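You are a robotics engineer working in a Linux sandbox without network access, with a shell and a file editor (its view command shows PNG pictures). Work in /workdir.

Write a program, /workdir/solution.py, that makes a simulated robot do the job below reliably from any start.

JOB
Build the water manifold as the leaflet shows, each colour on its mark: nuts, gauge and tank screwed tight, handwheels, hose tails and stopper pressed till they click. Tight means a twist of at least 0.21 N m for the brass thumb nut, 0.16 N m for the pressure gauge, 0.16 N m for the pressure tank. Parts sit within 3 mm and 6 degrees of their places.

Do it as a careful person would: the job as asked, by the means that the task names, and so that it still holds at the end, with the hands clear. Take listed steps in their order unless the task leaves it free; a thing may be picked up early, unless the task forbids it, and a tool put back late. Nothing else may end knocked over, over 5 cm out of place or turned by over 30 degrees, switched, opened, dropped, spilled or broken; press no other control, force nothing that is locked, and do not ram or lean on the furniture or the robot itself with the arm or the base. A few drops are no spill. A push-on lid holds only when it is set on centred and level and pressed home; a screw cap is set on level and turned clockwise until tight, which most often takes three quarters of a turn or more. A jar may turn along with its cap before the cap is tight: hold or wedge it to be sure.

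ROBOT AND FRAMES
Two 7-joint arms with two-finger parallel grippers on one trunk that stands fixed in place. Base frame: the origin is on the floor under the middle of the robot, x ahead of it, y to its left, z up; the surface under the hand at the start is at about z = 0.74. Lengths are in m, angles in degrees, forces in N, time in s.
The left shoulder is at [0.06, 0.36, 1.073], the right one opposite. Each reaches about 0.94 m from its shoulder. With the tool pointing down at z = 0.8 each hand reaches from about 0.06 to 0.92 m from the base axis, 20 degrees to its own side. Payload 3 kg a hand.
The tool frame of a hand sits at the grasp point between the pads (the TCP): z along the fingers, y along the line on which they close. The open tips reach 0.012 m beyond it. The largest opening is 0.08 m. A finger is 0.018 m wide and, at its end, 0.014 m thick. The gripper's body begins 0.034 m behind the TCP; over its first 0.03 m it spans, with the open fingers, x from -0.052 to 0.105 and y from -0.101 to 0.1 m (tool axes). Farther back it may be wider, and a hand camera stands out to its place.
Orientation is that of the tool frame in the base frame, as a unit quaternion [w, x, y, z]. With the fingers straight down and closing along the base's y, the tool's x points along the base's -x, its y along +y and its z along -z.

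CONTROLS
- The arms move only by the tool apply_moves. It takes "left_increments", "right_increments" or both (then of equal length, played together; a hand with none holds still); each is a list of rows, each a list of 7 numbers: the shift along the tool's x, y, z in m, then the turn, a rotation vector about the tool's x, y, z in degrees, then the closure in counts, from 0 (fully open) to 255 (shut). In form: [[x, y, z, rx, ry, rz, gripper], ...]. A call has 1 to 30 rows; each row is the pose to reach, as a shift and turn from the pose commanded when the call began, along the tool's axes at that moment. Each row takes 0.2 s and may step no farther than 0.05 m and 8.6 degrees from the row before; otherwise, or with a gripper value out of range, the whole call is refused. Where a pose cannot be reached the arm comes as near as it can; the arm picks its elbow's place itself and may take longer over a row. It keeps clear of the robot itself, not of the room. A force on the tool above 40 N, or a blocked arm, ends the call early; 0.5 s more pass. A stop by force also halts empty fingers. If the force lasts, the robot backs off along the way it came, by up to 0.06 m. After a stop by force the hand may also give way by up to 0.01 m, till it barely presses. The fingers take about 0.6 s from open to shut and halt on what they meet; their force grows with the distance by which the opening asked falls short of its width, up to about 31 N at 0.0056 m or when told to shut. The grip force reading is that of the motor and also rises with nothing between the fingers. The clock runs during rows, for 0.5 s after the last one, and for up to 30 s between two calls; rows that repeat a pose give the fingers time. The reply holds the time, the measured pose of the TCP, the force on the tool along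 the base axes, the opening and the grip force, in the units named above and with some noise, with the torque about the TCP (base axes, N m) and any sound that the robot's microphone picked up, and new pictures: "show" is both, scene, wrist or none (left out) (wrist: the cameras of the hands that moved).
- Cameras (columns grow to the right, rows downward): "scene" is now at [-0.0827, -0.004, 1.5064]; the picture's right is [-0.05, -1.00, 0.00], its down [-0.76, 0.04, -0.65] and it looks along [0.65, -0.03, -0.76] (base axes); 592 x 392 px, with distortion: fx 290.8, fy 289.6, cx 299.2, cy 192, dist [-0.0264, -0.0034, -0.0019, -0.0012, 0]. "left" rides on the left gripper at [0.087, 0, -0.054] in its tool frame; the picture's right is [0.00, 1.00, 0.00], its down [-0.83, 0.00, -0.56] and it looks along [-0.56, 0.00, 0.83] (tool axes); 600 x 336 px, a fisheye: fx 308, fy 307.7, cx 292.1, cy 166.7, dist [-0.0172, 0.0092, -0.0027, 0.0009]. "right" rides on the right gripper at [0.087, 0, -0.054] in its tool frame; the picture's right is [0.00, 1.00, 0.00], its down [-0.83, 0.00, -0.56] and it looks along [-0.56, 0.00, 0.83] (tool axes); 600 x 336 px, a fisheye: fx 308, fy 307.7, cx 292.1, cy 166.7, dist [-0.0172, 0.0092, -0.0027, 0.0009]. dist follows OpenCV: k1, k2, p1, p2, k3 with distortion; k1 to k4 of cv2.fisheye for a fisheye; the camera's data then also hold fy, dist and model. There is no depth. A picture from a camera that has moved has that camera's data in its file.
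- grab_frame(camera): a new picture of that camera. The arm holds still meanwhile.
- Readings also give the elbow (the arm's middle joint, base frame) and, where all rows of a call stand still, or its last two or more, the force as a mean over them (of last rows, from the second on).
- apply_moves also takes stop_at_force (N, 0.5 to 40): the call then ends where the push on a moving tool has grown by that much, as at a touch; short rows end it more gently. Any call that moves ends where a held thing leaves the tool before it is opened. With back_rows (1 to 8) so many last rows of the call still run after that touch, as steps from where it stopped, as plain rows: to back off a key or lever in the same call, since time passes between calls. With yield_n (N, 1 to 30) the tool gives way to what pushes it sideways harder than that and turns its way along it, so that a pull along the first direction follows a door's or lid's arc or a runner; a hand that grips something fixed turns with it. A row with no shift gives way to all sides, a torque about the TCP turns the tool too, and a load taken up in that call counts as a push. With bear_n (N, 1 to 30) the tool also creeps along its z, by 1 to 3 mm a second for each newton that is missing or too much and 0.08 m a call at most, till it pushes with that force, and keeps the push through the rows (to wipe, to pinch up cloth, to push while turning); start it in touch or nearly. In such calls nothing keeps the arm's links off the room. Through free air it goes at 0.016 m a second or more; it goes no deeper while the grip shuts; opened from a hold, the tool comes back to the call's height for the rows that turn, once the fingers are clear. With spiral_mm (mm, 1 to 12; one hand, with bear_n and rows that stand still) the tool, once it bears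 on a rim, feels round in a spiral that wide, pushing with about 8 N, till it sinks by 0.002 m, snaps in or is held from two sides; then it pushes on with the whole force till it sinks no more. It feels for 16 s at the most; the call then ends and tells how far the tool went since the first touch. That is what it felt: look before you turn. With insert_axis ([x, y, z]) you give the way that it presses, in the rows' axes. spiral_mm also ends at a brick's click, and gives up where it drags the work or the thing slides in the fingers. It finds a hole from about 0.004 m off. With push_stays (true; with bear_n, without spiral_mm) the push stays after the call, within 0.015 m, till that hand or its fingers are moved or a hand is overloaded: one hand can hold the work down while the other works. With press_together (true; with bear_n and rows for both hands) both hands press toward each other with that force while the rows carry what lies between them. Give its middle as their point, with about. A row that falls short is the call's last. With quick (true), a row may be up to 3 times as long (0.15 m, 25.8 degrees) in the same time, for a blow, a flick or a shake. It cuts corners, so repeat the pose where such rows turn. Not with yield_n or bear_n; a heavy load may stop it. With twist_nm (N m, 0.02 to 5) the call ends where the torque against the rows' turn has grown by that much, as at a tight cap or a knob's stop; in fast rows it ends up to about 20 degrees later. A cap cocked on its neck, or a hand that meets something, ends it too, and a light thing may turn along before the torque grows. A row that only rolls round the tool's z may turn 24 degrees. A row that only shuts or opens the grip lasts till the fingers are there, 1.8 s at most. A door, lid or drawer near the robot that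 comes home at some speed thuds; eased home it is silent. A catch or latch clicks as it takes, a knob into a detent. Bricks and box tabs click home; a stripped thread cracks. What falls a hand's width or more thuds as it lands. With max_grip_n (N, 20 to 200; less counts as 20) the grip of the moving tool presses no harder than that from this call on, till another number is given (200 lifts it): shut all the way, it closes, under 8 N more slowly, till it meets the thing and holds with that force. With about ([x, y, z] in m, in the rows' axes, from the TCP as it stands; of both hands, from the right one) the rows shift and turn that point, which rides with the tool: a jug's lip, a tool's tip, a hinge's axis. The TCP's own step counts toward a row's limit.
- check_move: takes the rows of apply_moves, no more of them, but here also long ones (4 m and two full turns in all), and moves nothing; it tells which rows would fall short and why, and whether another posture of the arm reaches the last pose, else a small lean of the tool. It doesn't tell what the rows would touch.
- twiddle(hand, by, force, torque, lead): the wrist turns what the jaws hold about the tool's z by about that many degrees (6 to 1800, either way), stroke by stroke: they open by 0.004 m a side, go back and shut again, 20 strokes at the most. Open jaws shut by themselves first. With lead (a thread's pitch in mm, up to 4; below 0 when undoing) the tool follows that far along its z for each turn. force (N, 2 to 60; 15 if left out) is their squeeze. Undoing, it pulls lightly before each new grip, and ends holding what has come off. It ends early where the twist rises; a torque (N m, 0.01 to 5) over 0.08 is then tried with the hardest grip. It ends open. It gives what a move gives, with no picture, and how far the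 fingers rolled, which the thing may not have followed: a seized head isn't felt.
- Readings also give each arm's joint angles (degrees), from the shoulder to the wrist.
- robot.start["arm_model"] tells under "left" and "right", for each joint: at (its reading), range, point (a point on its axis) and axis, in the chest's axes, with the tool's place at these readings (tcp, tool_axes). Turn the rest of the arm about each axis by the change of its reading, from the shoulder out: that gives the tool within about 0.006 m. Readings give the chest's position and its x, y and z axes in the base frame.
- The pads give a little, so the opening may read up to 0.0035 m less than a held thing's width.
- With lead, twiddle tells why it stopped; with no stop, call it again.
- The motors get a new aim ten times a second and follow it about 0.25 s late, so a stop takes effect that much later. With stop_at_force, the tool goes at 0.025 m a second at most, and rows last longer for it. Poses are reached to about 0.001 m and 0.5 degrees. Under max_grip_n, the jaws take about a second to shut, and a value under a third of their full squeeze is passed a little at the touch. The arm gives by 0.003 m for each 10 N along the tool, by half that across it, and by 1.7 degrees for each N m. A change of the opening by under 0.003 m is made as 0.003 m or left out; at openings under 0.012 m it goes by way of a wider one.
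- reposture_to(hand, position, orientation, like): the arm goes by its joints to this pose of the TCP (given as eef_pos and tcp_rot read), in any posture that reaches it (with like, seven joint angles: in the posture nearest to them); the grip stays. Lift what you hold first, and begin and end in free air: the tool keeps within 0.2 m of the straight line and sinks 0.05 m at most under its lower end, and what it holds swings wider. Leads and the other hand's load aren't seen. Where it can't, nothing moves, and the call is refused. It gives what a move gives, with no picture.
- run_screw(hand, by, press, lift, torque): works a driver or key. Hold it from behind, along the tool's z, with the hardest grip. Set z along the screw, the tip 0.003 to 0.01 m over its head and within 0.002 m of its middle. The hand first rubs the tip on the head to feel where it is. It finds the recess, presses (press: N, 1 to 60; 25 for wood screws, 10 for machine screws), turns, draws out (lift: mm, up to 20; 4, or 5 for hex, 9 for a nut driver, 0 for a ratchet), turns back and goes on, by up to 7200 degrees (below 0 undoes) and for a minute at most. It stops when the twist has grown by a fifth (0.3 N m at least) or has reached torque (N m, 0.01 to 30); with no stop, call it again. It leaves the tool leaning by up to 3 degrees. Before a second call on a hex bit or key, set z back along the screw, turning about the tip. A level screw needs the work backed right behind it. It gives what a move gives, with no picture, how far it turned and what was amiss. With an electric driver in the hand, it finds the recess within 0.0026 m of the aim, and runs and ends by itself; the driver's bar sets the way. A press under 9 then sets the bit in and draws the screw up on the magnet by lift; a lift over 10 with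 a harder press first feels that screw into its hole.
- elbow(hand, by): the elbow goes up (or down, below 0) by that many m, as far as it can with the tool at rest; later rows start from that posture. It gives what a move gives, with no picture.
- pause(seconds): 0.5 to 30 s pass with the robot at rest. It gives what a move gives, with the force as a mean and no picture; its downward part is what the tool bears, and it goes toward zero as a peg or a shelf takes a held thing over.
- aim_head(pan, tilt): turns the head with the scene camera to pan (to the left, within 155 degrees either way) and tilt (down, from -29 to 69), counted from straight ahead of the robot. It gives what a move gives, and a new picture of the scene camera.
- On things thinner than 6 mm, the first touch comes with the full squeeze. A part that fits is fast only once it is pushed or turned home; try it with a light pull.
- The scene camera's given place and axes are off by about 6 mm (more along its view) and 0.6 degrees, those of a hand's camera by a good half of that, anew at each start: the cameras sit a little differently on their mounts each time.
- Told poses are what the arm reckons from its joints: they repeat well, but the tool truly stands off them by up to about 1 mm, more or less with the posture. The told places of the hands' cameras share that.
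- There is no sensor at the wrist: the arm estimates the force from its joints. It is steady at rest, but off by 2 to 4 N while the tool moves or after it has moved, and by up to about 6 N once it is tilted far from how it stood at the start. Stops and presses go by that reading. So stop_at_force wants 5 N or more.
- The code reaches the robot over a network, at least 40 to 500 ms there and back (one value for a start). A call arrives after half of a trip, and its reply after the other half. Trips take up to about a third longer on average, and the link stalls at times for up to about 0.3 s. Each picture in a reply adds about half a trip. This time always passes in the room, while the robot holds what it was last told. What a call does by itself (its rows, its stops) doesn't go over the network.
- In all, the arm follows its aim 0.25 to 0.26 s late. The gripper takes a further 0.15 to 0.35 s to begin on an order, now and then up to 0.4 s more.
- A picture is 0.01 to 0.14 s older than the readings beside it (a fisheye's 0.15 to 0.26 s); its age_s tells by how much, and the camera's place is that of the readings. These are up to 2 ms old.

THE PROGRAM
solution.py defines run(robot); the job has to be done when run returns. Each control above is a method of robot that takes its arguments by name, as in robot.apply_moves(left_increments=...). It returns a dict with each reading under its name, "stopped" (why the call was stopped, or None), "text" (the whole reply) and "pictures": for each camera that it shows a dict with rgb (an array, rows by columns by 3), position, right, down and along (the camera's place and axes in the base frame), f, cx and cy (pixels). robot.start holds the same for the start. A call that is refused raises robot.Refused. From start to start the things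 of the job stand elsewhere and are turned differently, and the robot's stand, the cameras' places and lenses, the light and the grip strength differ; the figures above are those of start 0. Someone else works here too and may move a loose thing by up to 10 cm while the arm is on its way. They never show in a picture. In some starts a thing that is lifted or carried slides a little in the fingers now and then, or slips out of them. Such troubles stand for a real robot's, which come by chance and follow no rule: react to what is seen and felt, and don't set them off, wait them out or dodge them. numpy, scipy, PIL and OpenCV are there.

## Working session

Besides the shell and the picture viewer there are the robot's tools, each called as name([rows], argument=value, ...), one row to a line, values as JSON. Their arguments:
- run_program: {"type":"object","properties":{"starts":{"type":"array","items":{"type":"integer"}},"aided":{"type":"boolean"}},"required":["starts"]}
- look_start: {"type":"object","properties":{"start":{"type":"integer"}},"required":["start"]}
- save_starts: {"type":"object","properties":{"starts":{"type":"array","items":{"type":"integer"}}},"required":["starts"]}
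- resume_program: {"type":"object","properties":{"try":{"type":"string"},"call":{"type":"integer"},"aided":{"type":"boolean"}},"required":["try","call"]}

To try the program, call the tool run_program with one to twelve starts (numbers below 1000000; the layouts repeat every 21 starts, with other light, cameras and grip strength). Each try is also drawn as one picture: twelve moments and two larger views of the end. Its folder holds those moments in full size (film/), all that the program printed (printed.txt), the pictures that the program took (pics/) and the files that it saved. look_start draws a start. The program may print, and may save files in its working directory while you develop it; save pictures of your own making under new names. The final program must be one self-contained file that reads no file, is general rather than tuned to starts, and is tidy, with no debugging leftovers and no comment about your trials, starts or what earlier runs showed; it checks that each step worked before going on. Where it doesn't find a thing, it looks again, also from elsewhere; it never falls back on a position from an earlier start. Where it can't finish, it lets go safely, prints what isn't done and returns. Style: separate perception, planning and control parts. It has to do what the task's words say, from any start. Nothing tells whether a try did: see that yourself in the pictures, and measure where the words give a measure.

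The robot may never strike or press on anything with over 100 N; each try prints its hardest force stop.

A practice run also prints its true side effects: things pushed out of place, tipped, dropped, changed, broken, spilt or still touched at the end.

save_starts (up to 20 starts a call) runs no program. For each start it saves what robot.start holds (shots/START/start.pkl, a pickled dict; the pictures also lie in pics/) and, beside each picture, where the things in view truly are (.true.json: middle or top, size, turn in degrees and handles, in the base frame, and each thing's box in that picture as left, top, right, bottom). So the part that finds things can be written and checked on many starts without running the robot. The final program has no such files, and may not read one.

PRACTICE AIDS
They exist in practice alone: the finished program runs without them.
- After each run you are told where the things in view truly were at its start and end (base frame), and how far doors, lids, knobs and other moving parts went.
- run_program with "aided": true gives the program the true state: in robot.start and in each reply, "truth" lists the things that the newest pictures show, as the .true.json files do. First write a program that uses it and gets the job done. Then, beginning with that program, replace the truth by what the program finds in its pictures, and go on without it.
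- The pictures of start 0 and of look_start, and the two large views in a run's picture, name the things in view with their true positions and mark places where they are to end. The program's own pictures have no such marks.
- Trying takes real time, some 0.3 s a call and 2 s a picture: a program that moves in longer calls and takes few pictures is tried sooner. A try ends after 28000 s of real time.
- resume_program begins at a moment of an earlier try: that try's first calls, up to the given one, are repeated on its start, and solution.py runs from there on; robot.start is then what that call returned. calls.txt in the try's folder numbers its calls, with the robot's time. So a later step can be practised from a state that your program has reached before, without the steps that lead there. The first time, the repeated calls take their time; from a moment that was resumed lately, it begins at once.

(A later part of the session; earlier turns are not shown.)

run_program(starts=[9,2,8,11,12,14], aided=true)

```text
start 9: the program ran to its end; ended at 339 s after 126 calls; force stops 0; side effects: none; picture: runs/016_start9/film.png
truly, at the start (base frame, m): manifold block middle [0.612, -0.177, 0.789], turned -89.0 degrees; valve cartridge middle [0.589, -0.501, 0.779], turned -106.0 degrees; valve cartridge middle [0.502, -0.592, 0.779], turned -138.0 degrees; valve cartridge middle [0.638, 0.098, 0.779], turned 106.0 degrees; valve cartridge middle [0.493, 0.145, 0.779], turned -176.0 degrees; keeper plate middle [0.482, -0.178, 0.759], turned -89.0 degrees; valve handwheel middle [0.445, -0.504, 0.756], turned -122.0 degrees; hose tail middle [0.465, -0.363, 0.759], turned -15.0 degrees; valve handwheel middle [0.754, -0.531, 0.756], turned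 110.0 degrees; hose tail middle [0.644, -0.566, 0.759], turned -40.0 degrees; valve handwheel middle [0.74, 0.173, 0.756], turned -107.0 degrees; hose tail middle [0.573, 0.062, 0.759], turned 148.0 degrees; valve handwheel middle [0.765, 0.232, 0.753], turned -157.0 degrees; blanking stopper middle [0.715, 0.288, 0.749], turned -128.0 degrees; brass thumb nut middle [0.544, 0.273, 0.748], turned -53.0 degrees; brass thumb nut middle [0.572, -0.592, 0.757], turned 168.0 degrees
truly, at the end (base frame, m): manifold block middle [0.612, -0.176, 0.789], turned -90.0 degrees; valve cartridge middle [0.589, -0.501, 0.779], turned -106.0 degrees; valve cartridge middle [0.502, -0.591, 0.779], turned -138.0 degrees; valve cartridge middle [0.638, 0.098, 0.779], turned 106.0 degrees; valve cartridge middle [0.493, 0.146, 0.779], turned -176.0 degrees; keeper plate middle [0.482, -0.178, 0.759], turned -89.0 degrees; valve handwheel middle [0.445, -0.504, 0.756], turned -122.0 degrees; hose tail middle [0.465, -0.363, 0.76], turned -15.0 degrees; valve handwheel middle [0.754, -0.531, 0.756], turned 110.0 degrees; hose tail middle [0.644, -0.566, 0.76], turned -40.0 degrees; valve handwheel middle [0.741, 0.173, 0.756], turned -107.0 degrees; hose tail middle [0.573, 0.062, 0.76], turned 148.0 degrees; valve handwheel middle [0.765, 0.232, 0.753], turned -157.0 degrees; blanking stopper middle [0.715, 0.288, 0.749], turned -128.0 degrees; brass thumb nut middle [0.544, 0.273, 0.748], turned -53.0 degrees; brass thumb nut middle [0.572, -0.592, 0.757], turned 168.0 degrees
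Stopped: there is no free place for the pressure tank.
The right hand could not get clear: there is no free place for the pressure tank.
The right hand could not get clear: the pressure tank slipped out of the hand.
Not done: blue cartridge at -78 mm along the block; blue cartridge at -26 mm along the block; red cartridge at +26 mm along the block; red cartridge at +78 mm along the block; keeper plate at +0 mm along the block; thumb nut at -134 mm along the block; thumb nut at +134 mm along the block; blue hose tail at -78 mm along the block; blue hose tail at -26 mm along the block; red hose tail at +26 mm along the block; blanking stopper at +78 mm along the block; blue handwheel at -78 mm along the block; blue handwheel at -26 mm along the block; red handwheel at +26 mm along the block; red handwheel at +78 mm along the block; pressure tank at +134 mm along the block.

start 2: the program ran to its end; ended at 369 s after 141 calls; force stops 0; side effects: none; picture: runs/016_start2/film.png
truly, at the start (base frame, m): manifold block middle [0.552, -0.026, 0.789], turned 92.0 degrees; valve cartridge middle [0.584, -0.28, 0.779], turned -11.0 degrees; valve cartridge middle [0.395, -0.197, 0.779], turned -42.0 degrees; valve cartridge middle [0.55, 0.391, 0.779], turned -75.0 degrees; valve cartridge middle [0.434, 0.417, 0.779], turned 47.0 degrees; keeper plate middle [0.425, 0.005, 0.759], turned -92.0 degrees; valve handwheel middle [0.493, -0.291, 0.756], turned -94.0 degrees; hose tail middle [0.52, -0.407, 0.759], turned -168.0 degrees; valve handwheel middle [0.37, -0.376, 0.756], turned 139.0 degrees; hose tail middle [0.414, -0.267, 0.759], turned 74.0 degrees; valve handwheel middle [0.39, 0.314, 0.756], turned -32.0 degrees; hose tail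 middle [0.5, 0.278, 0.76], turned -124.0 degrees; valve handwheel middle [0.662, 0.421, 0.754], turned -18.0 degrees; blanking stopper middle [0.358, 0.136, 0.749], turned 157.0 degrees; brass thumb nut middle [0.703, 0.335, 0.757], turned -112.0 degrees; brass thumb nut middle [0.669, -0.396, 0.757], turned 30.0 degrees
truly, at the end (base frame, m): manifold block middle [0.551, -0.025, 0.789], turned 92.0 degrees; valve cartridge middle [0.584, -0.28, 0.779], turned -11.0 degrees; valve cartridge middle [0.396, -0.197, 0.779], turned -42.0 degrees; valve cartridge middle [0.551, 0.391, 0.779], turned -75.0 degrees; valve cartridge middle [0.435, 0.417, 0.779], turned 47.0 degrees; keeper plate middle [0.425, 0.005, 0.759], turned -92.0 degrees; valve handwheel middle [0.493, -0.291, 0.756], turned -94.0 degrees; hose tail middle [0.52, -0.407, 0.76], turned -168.0 degrees; valve handwheel middle [0.37, -0.376, 0.756], turned 139.0 degrees; hose tail middle [0.414, -0.267, 0.76], turned 74.0 degrees; valve handwheel middle [0.39, 0.315, 0.756], turned -32.0 degrees; hose tail middle [0.501, 0.278, 0.76], turned -124.0 degrees; valve handwheel middle [0.662, 0.422, 0.753], turned -17.0 degrees; blanking stopper middle [0.358, 0.136, 0.749], turned 157.0 degrees; brass thumb nut middle [0.703, 0.335, 0.757], turned -112.0 degrees; brass thumb nut middle [0.669, -0.396, 0.757], turned 30.0 degrees
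Not done: blue cartridge at -78 mm along the block; blue cartridge at -26 mm along the block; red cartridge at +26 mm along the block; red cartridge at +78 mm along the block; keeper plate at +0 mm along the block; thumb nut at -134 mm along the block; thumb nut at +134 mm along the block; blue hose tail at -78 mm along the block; blue hose tail at -26 mm along the block; red hose tail at +26 mm along the block; blanking stopper at +78 mm along the block; blue handwheel at -78 mm along the block; blue handwheel at -26 mm along the block; red handwheel at +26 mm along the block; red handwheel at +78 mm along the block.

start 8: the program ran to its end; ended at 371 s after 154 calls; force stops 0; side effects: none; picture: runs/016_start8/film.png
truly, at the start (base frame, m): manifold block middle [0.455, -0.01, 0.789], turned -90.0 degrees; valve cartridge middle [0.357, -0.372, 0.779], turned -179.0 degrees; valve cartridge middle [0.296, -0.319, 0.779], turned -128.0 degrees; valve cartridge middle [0.564, 0.369, 0.779], turned -73.0 degrees; valve cartridge middle [0.603, 0.316, 0.779], turned -46.0 degrees; keeper plate middle [0.325, -0.01, 0.759], turned -90.0 degrees; valve handwheel middle [0.395, -0.231, 0.756], turned 5.0 degrees; hose tail middle [0.376, -0.426, 0.759], turned -75.0 degrees; valve handwheel middle [0.609, -0.433, 0.753], turned -5.0 degrees; hose tail middle [0.458, -0.45, 0.75], turned -91.0 degrees; valve handwheel middle [0.419, 0.298, 0.756], turned 133.0 degrees; hose tail middle [0.337, 0.254, 0.759], turned 176.0 degrees; valve handwheel middle [0.351, 0.418, 0.753], turned 23.0 degrees; blanking stopper middle [0.305, 0.352, 0.758], turned 179.0 degrees; brass thumb nut middle [0.432, 0.376, 0.757], turned -1.0 degrees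; brass thumb nut middle [0.533, -0.398, 0.757], turned 42.0 degrees
truly, at the end (base frame, m): manifold block middle [0.453, -0.01, 0.789], turned -90.0 degrees; valve cartridge middle [0.357, -0.373, 0.779], turned -179.0 degrees; valve cartridge middle [0.297, -0.32, 0.779], turned -128.0 degrees; valve cartridge middle [0.564, 0.368, 0.779], turned -73.0 degrees; valve cartridge middle [0.603, 0.315, 0.779], turned -46.0 degrees; keeper plate middle [0.325, -0.011, 0.759], turned -90.0 degrees; valve handwheel middle [0.395, -0.232, 0.756], turned 5.0 degrees; hose tail middle [0.376, -0.426, 0.76], turned -75.0 degrees; valve handwheel middle [0.609, -0.434, 0.753], turned -4.0 degrees; hose tail middle [0.458, -0.45, 0.75], turned -91.0 degrees; valve handwheel middle [0.419, 0.297, 0.756], turned 133.0 degrees; hose tail middle [0.337, 0.254, 0.76], turned 176.0 degrees; valve handwheel middle [0.351, 0.418, 0.752], turned 23.0 degrees; blanking stopper middle [0.305, 0.351, 0.758], turned 177.0 degrees; brass thumb nut middle [0.432, 0.375, 0.757], turned -1.0 degrees; brass thumb nut middle [0.533, -0.399, 0.757], turned 42.0 degrees
Not done: blue cartridge at -78 mm along the block; blue cartridge at -26 mm along the block; red cartridge at +26 mm along the block; red cartridge at +78 mm along the block; keeper plate at +0 mm along the block; thumb nut at -134 mm along the block; thumb nut at +134 mm along the block; blue hose tail at -78 mm along the block; blue hose tail at -26 mm along the block; red hose tail at +26 mm along the block; blanking stopper at +78 mm along the block; blue handwheel at -78 mm along the block; blue handwheel at -26 mm along the block; red handwheel at +26 mm along the block; red handwheel at +78 mm along the block.

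start 11: the program ran to its end; ended at 359 s after 156 calls; force stops 0; side effects: none; picture: runs/016_start11/film.png
truly, at the start (base frame, m): manifold block middle [0.505, -0.11, 0.789], turned -90.0 degrees; valve cartridge middle [0.583, -0.513, 0.779], turned 73.0 degrees; valve cartridge middle [0.481, -0.503, 0.779], turned -154.0 degrees; valve cartridge middle [0.436, 0.132, 0.779], turned -14.0 degrees; valve cartridge middle [0.377, 0.307, 0.779], turned -37.0 degrees; keeper plate middle [0.375, -0.11, 0.759], turned -90.0 degrees; valve handwheel middle [0.309, -0.325, 0.75], turned 15.0 degrees; hose tail middle [0.538, -0.504, 0.759], turned 110.0 degrees; valve handwheel middle [0.422, -0.459, 0.756], turned 90.0 degrees; hose tail middle [0.399, -0.387, 0.759], turned 124.0 degrees; valve handwheel middle [0.438, 0.304, 0.756], turned -170.0 degrees; hose tail middle [0.523, 0.325, 0.752], turned 28.0 degrees; valve handwheel middle [0.569, 0.224, 0.756], turned -79.0 degrees; blanking stopper middle [0.621, 0.295, 0.758], turned 80.0 degrees; brass thumb nut middle [0.345, 0.245, 0.757], turned -47.0 degrees; brass thumb nut middle [0.362, -0.503, 0.757], turned -48.0 degrees
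truly, at the end (base frame, m): manifold block middle [0.502, -0.109, 0.789], turned -90.0 degrees; valve cartridge middle [0.583, -0.513, 0.779], turned 73.0 degrees; valve cartridge middle [0.481, -0.503, 0.779], turned -154.0 degrees; valve cartridge middle [0.436, 0.132, 0.779], turned -14.0 degrees; valve cartridge middle [0.377, 0.307, 0.779], turned -37.0 degrees; keeper plate middle [0.375, -0.11, 0.759], turned -90.0 degrees; valve handwheel middle [0.308, -0.325, 0.75], turned 15.0 degrees; hose tail middle [0.537, -0.504, 0.76], turned 110.0 degrees; valve handwheel middle [0.422, -0.459, 0.756], turned 90.0 degrees; hose tail middle [0.399, -0.387, 0.76], turned 124.0 degrees; valve handwheel middle [0.438, 0.304, 0.756], turned -170.0 degrees; hose tail middle [0.523, 0.325, 0.752], turned 27.0 degrees; valve handwheel middle [0.569, 0.224, 0.756], turned -79.0 degrees; blanking stopper middle [0.621, 0.295, 0.758], turned 79.0 degrees; brass thumb nut middle [0.345, 0.245, 0.757], turned -47.0 degrees; brass thumb nut middle [0.362, -0.503, 0.757], turned -48.0 degrees
Not done: blue cartridge at -78 mm along the block; blue cartridge at -26 mm along the block; red cartridge at +26 mm along the block; red cartridge at +78 mm along the block; keeper plate at +0 mm along the block; thumb nut at -134 mm along the block; thumb nut at +134 mm along the block; blue hose tail at -78 mm along the block; blue hose tail at -26 mm along the block; red hose tail at +26 mm along the block; blanking stopper at +78 mm along the block; blue handwheel at -78 mm along the block; blue handwheel at -26 mm along the block; red handwheel at +26 mm along the block; red handwheel at +78 mm along the block.

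start 12: the program ran to its end; ended at 417 s after 169 calls; force stops 1, the hardest at 40 N; side effects: none; picture: runs/016_start12/film.png
truly, at the start (base frame, m): manifold block middle [0.505, -0.01, 0.789], turned -90.0 degrees; valve cartridge middle [0.522, -0.407, 0.779], turned 25.0 degrees; valve cartridge middle [0.545, -0.309, 0.779], turned 147.0 degrees; valve cartridge middle [0.47, 0.366, 0.779], turned -66.0 degrees; valve cartridge middle [0.594, 0.312, 0.779], turned 97.0 degrees; keeper plate middle [0.375, -0.01, 0.759], turned -90.0 degrees; valve handwheel middle [0.316, -0.287, 0.752], turned -76.0 degrees; hose tail middle [0.36, -0.4, 0.759], turned 51.0 degrees; valve handwheel middle [0.441, -0.315, 0.756], turned 6.0 degrees; hose tail middle [0.422, -0.42, 0.759], turned 28.0 degrees; valve handwheel middle [0.314, 0.086, 0.752], turned -132.0 degrees; hose tail middle [0.407, 0.249, 0.759], turned -48.0 degrees; valve handwheel middle [0.43, 0.421, 0.752], turned 91.0 degrees; blanking stopper middle [0.473, 0.251, 0.758], turned 175.0 degrees; brass thumb nut middle [0.52, 0.365, 0.757], turned -84.0 degrees; brass thumb nut middle [0.459, -0.242, 0.757], turned 92.0 degrees
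truly, at the end (base frame, m): manifold block middle [0.502, -0.01, 0.789], turned -91.0 degrees; valve cartridge middle [0.522, -0.408, 0.779], turned 25.0 degrees; valve cartridge middle [0.546, -0.31, 0.779], turned 147.0 degrees; valve cartridge middle [0.471, 0.365, 0.779], turned -66.0 degrees; valve cartridge middle [0.595, 0.311, 0.779], turned 98.0 degrees; keeper plate middle [0.376, -0.011, 0.759], turned -90.0 degrees; valve handwheel middle [0.316, -0.288, 0.752], turned -77.0 degrees; hose tail middle [0.36, -0.4, 0.76], turned 51.0 degrees; valve handwheel middle [0.441, -0.316, 0.756], turned 6.0 degrees; hose tail middle [0.422, -0.42, 0.76], turned 28.0 degrees; valve handwheel middle [0.314, 0.086, 0.752], turned -133.0 degrees; hose tail middle [0.408, 0.249, 0.76], turned -48.0 degrees; valve handwheel middle [0.43, 0.421, 0.752], turned 92.0 degrees; blanking stopper middle [0.474, 0.25, 0.758], turned 174.0 degrees; brass thumb nut middle [0.521, 0.364, 0.757], turned -84.0 degrees; brass thumb nut middle [0.46, -0.243, 0.757], turned 92.0 degrees
Not done: blue cartridge at -78 mm along the block; blue cartridge at -26 mm along the block; red cartridge at +26 mm along the block; red cartridge at +78 mm along the block; keeper plate at +0 mm along the block; thumb nut at -134 mm along the block; thumb nut at +134 mm along the block; blue hose tail at -78 mm along the block; blue hose tail at -26 mm along the block; red hose tail at +26 mm along the block; blanking stopper at +78 mm along the block; blue handwheel at -78 mm along the block; blue handwheel at -26 mm along the block; red handwheel at +26 mm along the block; red handwheel at +78 mm along the block.

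start 14: the program ran to its end; ended at 418 s after 175 calls; force stops 0; side effects: none; picture: runs/016_start14/film.png
truly, at the start (base frame, m): manifold block middle [0.455, -0.01, 0.789], turned -90.0 degrees; valve cartridge middle [0.403, -0.447, 0.77], turned 164.0 degrees; valve cartridge middle [0.278, -0.419, 0.779], turned -99.0 degrees; valve cartridge middle [0.66, 0.379, 0.755], turned 88.0 degrees; valve cartridge middle [0.486, 0.368, 0.779], turned 26.0 degrees; keeper plate middle [0.325, -0.01, 0.759], turned -90.0 degrees; valve handwheel middle [0.413, -0.364, 0.756], turned 87.0 degrees; hose tail middle [0.321, -0.209, 0.759], turned -128.0 degrees; valve handwheel middle [0.616, -0.415, 0.752], turned 19.0 degrees; hose tail middle [0.478, -0.405, 0.76], turned 82.0 degrees; valve handwheel middle [0.33, 0.265, 0.756], turned -64.0 degrees; hose tail middle [0.308, 0.19, 0.76], turned -88.0 degrees; valve handwheel middle [0.358, 0.387, 0.756], turned 160.0 degrees; blanking stopper middle [0.535, 0.447, 0.749], turned -10.0 degrees; brass thumb nut middle [0.55, 0.392, 0.757], turned 32.0 degrees; brass thumb nut middle [0.564, -0.327, 0.757], turned -123.0 degrees
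truly, at the end (base frame, m): manifold block middle [0.454, -0.01, 0.789], turned -90.0 degrees; valve cartridge middle [0.403, -0.447, 0.77], turned 164.0 degrees; valve cartridge middle [0.278, -0.419, 0.779], turned -99.0 degrees; valve cartridge middle [0.66, 0.379, 0.755], turned 88.0 degrees; valve cartridge middle [0.486, 0.368, 0.779], turned 25.0 degrees; keeper plate middle [0.325, -0.01, 0.759], turned -90.0 degrees; valve handwheel middle [0.413, -0.364, 0.756], turned 87.0 degrees; hose tail middle [0.321, -0.209, 0.76], turned -128.0 degrees; valve handwheel middle [0.616, -0.415, 0.752], turned 18.0 degrees; hose tail middle [0.478, -0.405, 0.76], turned 82.0 degrees; valve handwheel middle [0.33, 0.265, 0.756], turned -64.0 degrees; hose tail middle [0.308, 0.19, 0.76], turned -88.0 degrees; valve handwheel middle [0.358, 0.387, 0.756], turned 160.0 degrees; blanking stopper middle [0.535, 0.447, 0.749], turned -10.0 degrees; brass thumb nut middle [0.55, 0.392, 0.757], turned 32.0 degrees; brass thumb nut middle [0.564, -0.327, 0.757], turned -123.0 degrees
Not done: blue cartridge at -78 mm along the block; blue cartridge at -26 mm along the block; red cartridge at +26 mm along the block; red cartridge at +78 mm along the block; keeper plate at +0 mm along the block; thumb nut at -134 mm along the block; thumb nut at +134 mm along the block; blue hose tail at -78 mm along the block; blue hose tail at -26 mm along the block; red hose tail at +26 mm along the block; blanking stopper at +78 mm along the block; blue handwheel at -78 mm along the block; blue handwheel at -26 mm along the block; red handwheel at +26 mm along the block; red handwheel at +78 mm along the block.
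```

```bash
cd /workdir; for s in 9 12; do echo == $s; cut -c1-260 runs/016_start$s/log.txt; done
```

```text
== 9
   8    14 block 0.63
  35    64    check: left hand would fall short: row 8, 9 (row 8: the arm is stretched; short by 0.011 m and 5.0 degrees; no clear posture reaches the last pose from here; it does with the tool turned by [0.0, -30.0, 0.0] degrees about the base axes)
  35    64 SETBACK in looking the arm cannot get there
  45    83 fingers left [-0.73 -1.46 -1.02]
  45    83 fingers right [-0.6   0.4   1.47]
  45    83 survey agreement 0.93 [ 0.61 -0.18  0.8 ] -89.5476007374173
  45    83 board 0.55
  45    83 leaflet 0.79
  45    83 plate 0.79 0.84 [ 0.48 -0.18  0.76] 0.0367190248902157
  45    83 scene: keeper plate [ 482 -179  759] t0 y90 | pressure tank [ 733 -235  774] t91 y132 | red hose tail [574  60 759] t89 y-122 | blue handwheel [ 445 -506  757] t0 y-58 | blue hose tail [ 464 -365  759] t90 y-105 | blue hose tail [ 643 -567  760] t90
  45    83 ===== pressure gauge at -134 mm along the block real 207
  45    83 aim R pressure gauge t66 y5 (0.777 -0.102 0.756) spin -175 tilt 24 open 33 cost 80
  49   124 confirm pressure gauge ag 0.85 share 0.97 shift [ 0.21 -0.1   0.01]
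  49   124 pick R pressure gauge t65 y5 (0.778 -0.102 0.756) spin -175 tilt 25 open 33 cost 75
  54   135 aim R pressure gauge t90 y-90 (0.726 -0.080 0.775) spin 90 tilt 0 open 27 cost 1
  56   141 load pressure gauge firm 0.48 slid 0.48 ag 0.61 n 62 was [-17.4    0.     5.08] [ 1.  0. -0.] is [-16.79  -0.87   3.72] [ 1.   -0.    0.01]
  59   149 aim L pressure gauge t90 y-90 (0.726 -0.077 0.771) spin -90 tilt 0 open 33 cost 27
  63   163 confirm pressure gauge ag 0.85 share 0.97 shift [ 0.  0. -0.]
  63   163 pick L pressure gauge t89 y-90 (0.726 -0.078 0.772) spin -90 tilt 0 open 33 cost 25
  68   178 aim L  (0.500 0.000 0.950) spin -90 tilt 45 open 27 cost 0
  75   193 load pressure gauge firm 0.58 slid 0.57 ag 0.51 n 99 was [14.63  0.    4.83] [-1.   -0.   -0.02] is [14.18  0.65  5.75] [-1. -0.  0.]
  80   205 aim R  (0.643 -0.044 0.843) spin 105 tilt 0 open 55 cost 2
  84   215 load pressure gauge firm 0.35 slid 0.32 ag 0.79 n 66 was [ 0.06 -0.   47.39] [-0.  0. -1.] is [ 1.03 -0.52 47.33] [-0. -0. -1.]
  84   215 block ag 1.00 n 117 [-0.04 -0.12  0.17] -0.02
  88   223 touch excess -0.1
  90   226 height 4.0 entered -2.5 off [-0.17  0.08]
  91   228 height -7.6 entered -2.5 off [-0.01  0.18]
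  91   228 height -7.6 entered -2.5 off [-0.01  0.18]
  91   228 height -7.6 entered -2.5 off [-0.01  0.18]
  93   237 pull False rise -0.0 sank 0.6
  95   241 aim R  (0.643 -0.044 0.840) spin -50 tilt 0 open 51 cost 1
  97   244 block ag 0.91 n 188 [0.01 1.07 0.39] -0.04
  97   244 slot pressure gauge at -134 mm along the block ag 0.69 n 118 share 0.78 [-0.13 -0.06 -0.07]
 113   293    > apply_moves {'twist_nm': 0.35, 'max_grip_n': 20} stopped in row 9 (right hand): the torque grew by the amount asked; the commanded pose is now the measured one []
 116   312    > twiddle {'by': 180, 'force': 25, 'torque': 0.22, 'lead': 1.5714285714285712} the twist at the wrist rose to the torque asked for ['fingers rolled: 2.0', 'strokes: 2']
 117   313 block ag 0.85 n 164 [0.93 0.19 0.19] -0.19
 117   313 slot pressure gauge at -134 mm along the block ag 0.31 n 53 share 0.52 [-0.   -0.03 -3.47]
 117   313 ===== pressure tank at +134 mm along the block real 755
 117   313 aim R pressure tank t91 y132 (0.734 -0.236 0.774) spin 132 tilt 0 open 66 cost 63
 119   321 confirm pressure tank ag 0.76 share 0.81 shift [ 0.63 -0.13 -0.04]
 119   321 pick R pressure tank t91 y132 (0.735 -0.236 0.774) spin 132 tilt 0 open 66 cost 61
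 126   339    > apply_moves {} stopped in row 4 (right hand): the held thing left the tool; the commanded pose is now the measured one []
== 12
   8    12 block 0.58
  46    66 fingers left [-1.13 -1.51 -0.36]
  46    66 fingers right [-1.15  0.02  1.13]
  46    66 survey agreement 0.97 [ 0.51 -0.01  0.8 ] -89.95172791691454
  46    66 board 0.63
  46    66 leaflet 0.73
  46    66 plate 0.78 0.92 [ 0.38 -0.01  0.76] 0.06851926838242332
  46    66 scene: keeper plate [376 -11 760] t0 y-90 | pressure tank [ 719 -174  764] t90 y109 | pressure gauge [666 156 765] t0 y66 | red hose tail [407 248 760] t90 y42 | blue hose tail [ 422 -420  759] t89 y-61 | blue hose tail [ 361 -400  759] t90 y141 | b
  46    66 ===== pressure gauge at -134 mm along the block real 179
  46    66 aim L pressure gauge t0 y66 (0.666 0.156 0.787) spin 15 tilt 0 open 57 cost 2
  48    98 confirm pressure gauge ag 0.56 share 0.77 shift [-0.38 -0.36 -0.  ]
  48    98 pick L pressure gauge t0 y31 (0.665 0.156 0.787) spin 15 tilt 0 open 57 cost 2
  53   107 aim L  (0.538 0.123 0.843) spin 14 tilt 0 open 55 cost 0
  55   110 load pressure gauge firm 0.30 slid 0.30 ag 0.82 n 66 was [-0.   -0.   46.96] [ 0. -0. -1.] is [ 0.03 -0.48 46.77] [-0.01  0.   -1.  ]
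  55   110 block ag 1.00 n 169 [-0.23 -0.41 -0.14] -0.02
  58   114 touch excess 0.9
  60   116 height 3.9 entered -2.5 off [ 0.1  -0.44]
  61   118 height -7.7 entered -2.5 off [-0.27  0.36]
  61   118 height -7.7 entered -2.5 off [-0.27  0.36]
  61   118 height -7.7 entered -2.5 off [-0.27  0.36]
  63   126 pull True rise 0.0 sank 0.2
  65   128 aim L  (0.537 0.123 0.840) spin -140 tilt 0 open 51 cost 1
  67   130 block ag 0.86 n 162 [ 0.09 -0.3   0.85] 0.15
  67   130 slot pressure gauge at -134 mm along the block ag 0.25 n 43 share 0.52 [ 0.11 -0.08  0.03]
  81   171    > apply_moves {'twist_nm': 0.35, 'max_grip_n': 20} stopped in row 9 (left hand): the torque grew by the amount asked; the commanded pose is now the measured one []
  85   189    > twiddle {'by': 180, 'force': 25, 'torque': 0.22, 'lead': 1.5714285714285712} the twist at the wrist rose to the torque asked for ['fingers rolled: 1.0', 'strokes: 2']
  86   190 block ag 0.89 n 62 [ 0.09 -0.46 -0.89] -0.28
  86   190 slot pressure gauge at -134 mm along the block ag 0.68 n 115 share 0.97 [ 0.11 -0.15 -3.41]
  86   190 ===== pressure tank at +134 mm along the block real 469
  86   190 aim R pressure tank t90 y109 (0.712 -0.165 0.786) spin 19 tilt 0 open 80 cost 64
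  90   204 confirm pressure tank ag 0.73 share 0.97 shift [ 0.06 -0.08 -0.  ]
  90   204 pick R pressure tank t91 y108 (0.712 -0.165 0.786) spin 18 tilt 0 open 80 cost 62
  94   216    > apply_moves {'max_grip_n': 200} stopped in row 1 (right hand): the force on the tool passed its limit at 40 N (the readings are from after the stop); the commanded pose is  []
  95   218 SETBACK the fingers missed the pressure tank
 100   226 block ag 0.95 n 37 [1.37 0.65 0.25] -0.14
 100   226 scene: keeper plate [376 -11 760] t0 y-90 | red hose tail [407 248 760] t90 y42 | blue hose tail [ 422 -420  759] t89 y-61 | blue hose tail [ 361 -400  759] t90 y141 | blue handwheel [ 442 -315  757] t0 y-120 | red handwheel [315  85 753] t27 y-175 
 100   226 aim R pressure tank t91 y108 (0.714 -0.165 0.787) spin 18 tilt 15 open 80 cost 65
 102   235 confirm pressure tank ag 0.10 share 0.18 shift [1.85 0.31 0.  ]
 102   235 SETBACK the pressure tank has moved
 107   244 block ag 0.86 n 25 [0.48 0.05 0.01] -0.14
 107   244 scene: keeper plate [376 -11 760] t0 y-90 | red hose tail [407 248 760] t90 y42 | blue hose tail [ 422 -420  759] t89 y-61 | blue hose tail [ 361 -400  759] t90 y141 | blue handwheel [ 442 -315  757] t0 y-120 | red handwheel [315  85 753] t27 y-175 
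 107   244 aim R pressure tank t92 y107 (0.715 -0.158 0.773) spin 108 tilt 30 open 55 cost 52
 109   258 confirm pressure tank ag 0.83 share 0.72 shift [-0.55 -0.63  0.  ]
 109   258 pick R pressure tank t93 y106 (0.714 -0.159 0.773) spin 108 tilt 30 open 59 cost 47
 114   273 aim R  (0.420 0.000 0.950) spin 90 tilt 47 open 60 cost 0
 121   284 load pressure tank firm 0.46 slid 0.49 ag 0.70 n 148 was [54.63  0.    6.27] [-1.    0.    0.05] is [54.72 -0.53  7.79] [-1.   -0.    0.03]
 125   293 aim L  (0.539 -0.145 0.882) spin 11 tilt 0 open 64 cost 5
 129   300 load pressure tank firm 0.71 slid 0.50 ag 0.62 n 45 was [-0.07  0.   85.33] [-0. -0. -1.] is [-0.4   1.17 85.49] [-0.05 -0.03 -1.  ]
 129   300 block ag 0.99 n 290 [-1.67 -0.41  0.07] 0.31
 130   302 load pressure tank firm 0.50 slid 0.44 ag 0.62 n 46 was [-0.4   1.17 85.49] [-0.05 -0.03 -1.  ] is [-0.4   1.06 85.59] [-0.06 -0.02 -1.  ]
 130   302 block ag 1.00 n 272 [-0.28 -0.1   0.05] -0.01
 133   308 touch excess -2.5
 135   310 height 3.4 entered -2.5 off [0.07 0.1 ]
 136   312 height -0.5 entered -2.5 off [-0.03 -0.8 ]
 137   314 height -0.6 entered -2.5 off [ 0.18 -1.12]
 139   330    > apply_moves {'bear_n': 12, 'spiral_mm': 4} stopped in row 2 (left hand): it sank and bears again, or is held from two sides; the commanded pose is now the measured one ['the left tool went since the first touch: [-0.0032, 0.003, -0.0084]']
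 140   331 height -9.1 entered -2.5 off [-3.7   2.43]
 142   341 pull True rise 0.1 sank 0.3
 144   344 aim L  (0.537 -0.146 0.878) spin -140 tilt 0 open 60 cost 5
 146   346 block ag 1.00 n 196 [-2.88  1.77 -0.11] -0.87
 146   346 slot pressure tank at +134 mm along the block ag 0.70 n 103 share 0.77 [ 0.02 -0.08 -0.67]
 162   393    > apply_moves {'twist_nm': 0.35, 'max_grip_n': 20} stopped in row 6 (left hand): the torque grew by the amount asked; the commanded pose is now the measured one []
 166   412    > twiddle {'by': 180, 'force': 25, 'torque': 0.22, 'lead': 1.5714285714285712} the twist at the wrist rose to the torque asked for ['fingers rolled: 1.0', 'strokes: 2']
 167   413 block ag 0.96 n 219 [-0.21 -0.89  0.23] 0.02
 167   413 slot pressure tank at +134 mm along the block ag 0.80 n 118 share 0.86 [-0.1   0.19 -4.58]
```

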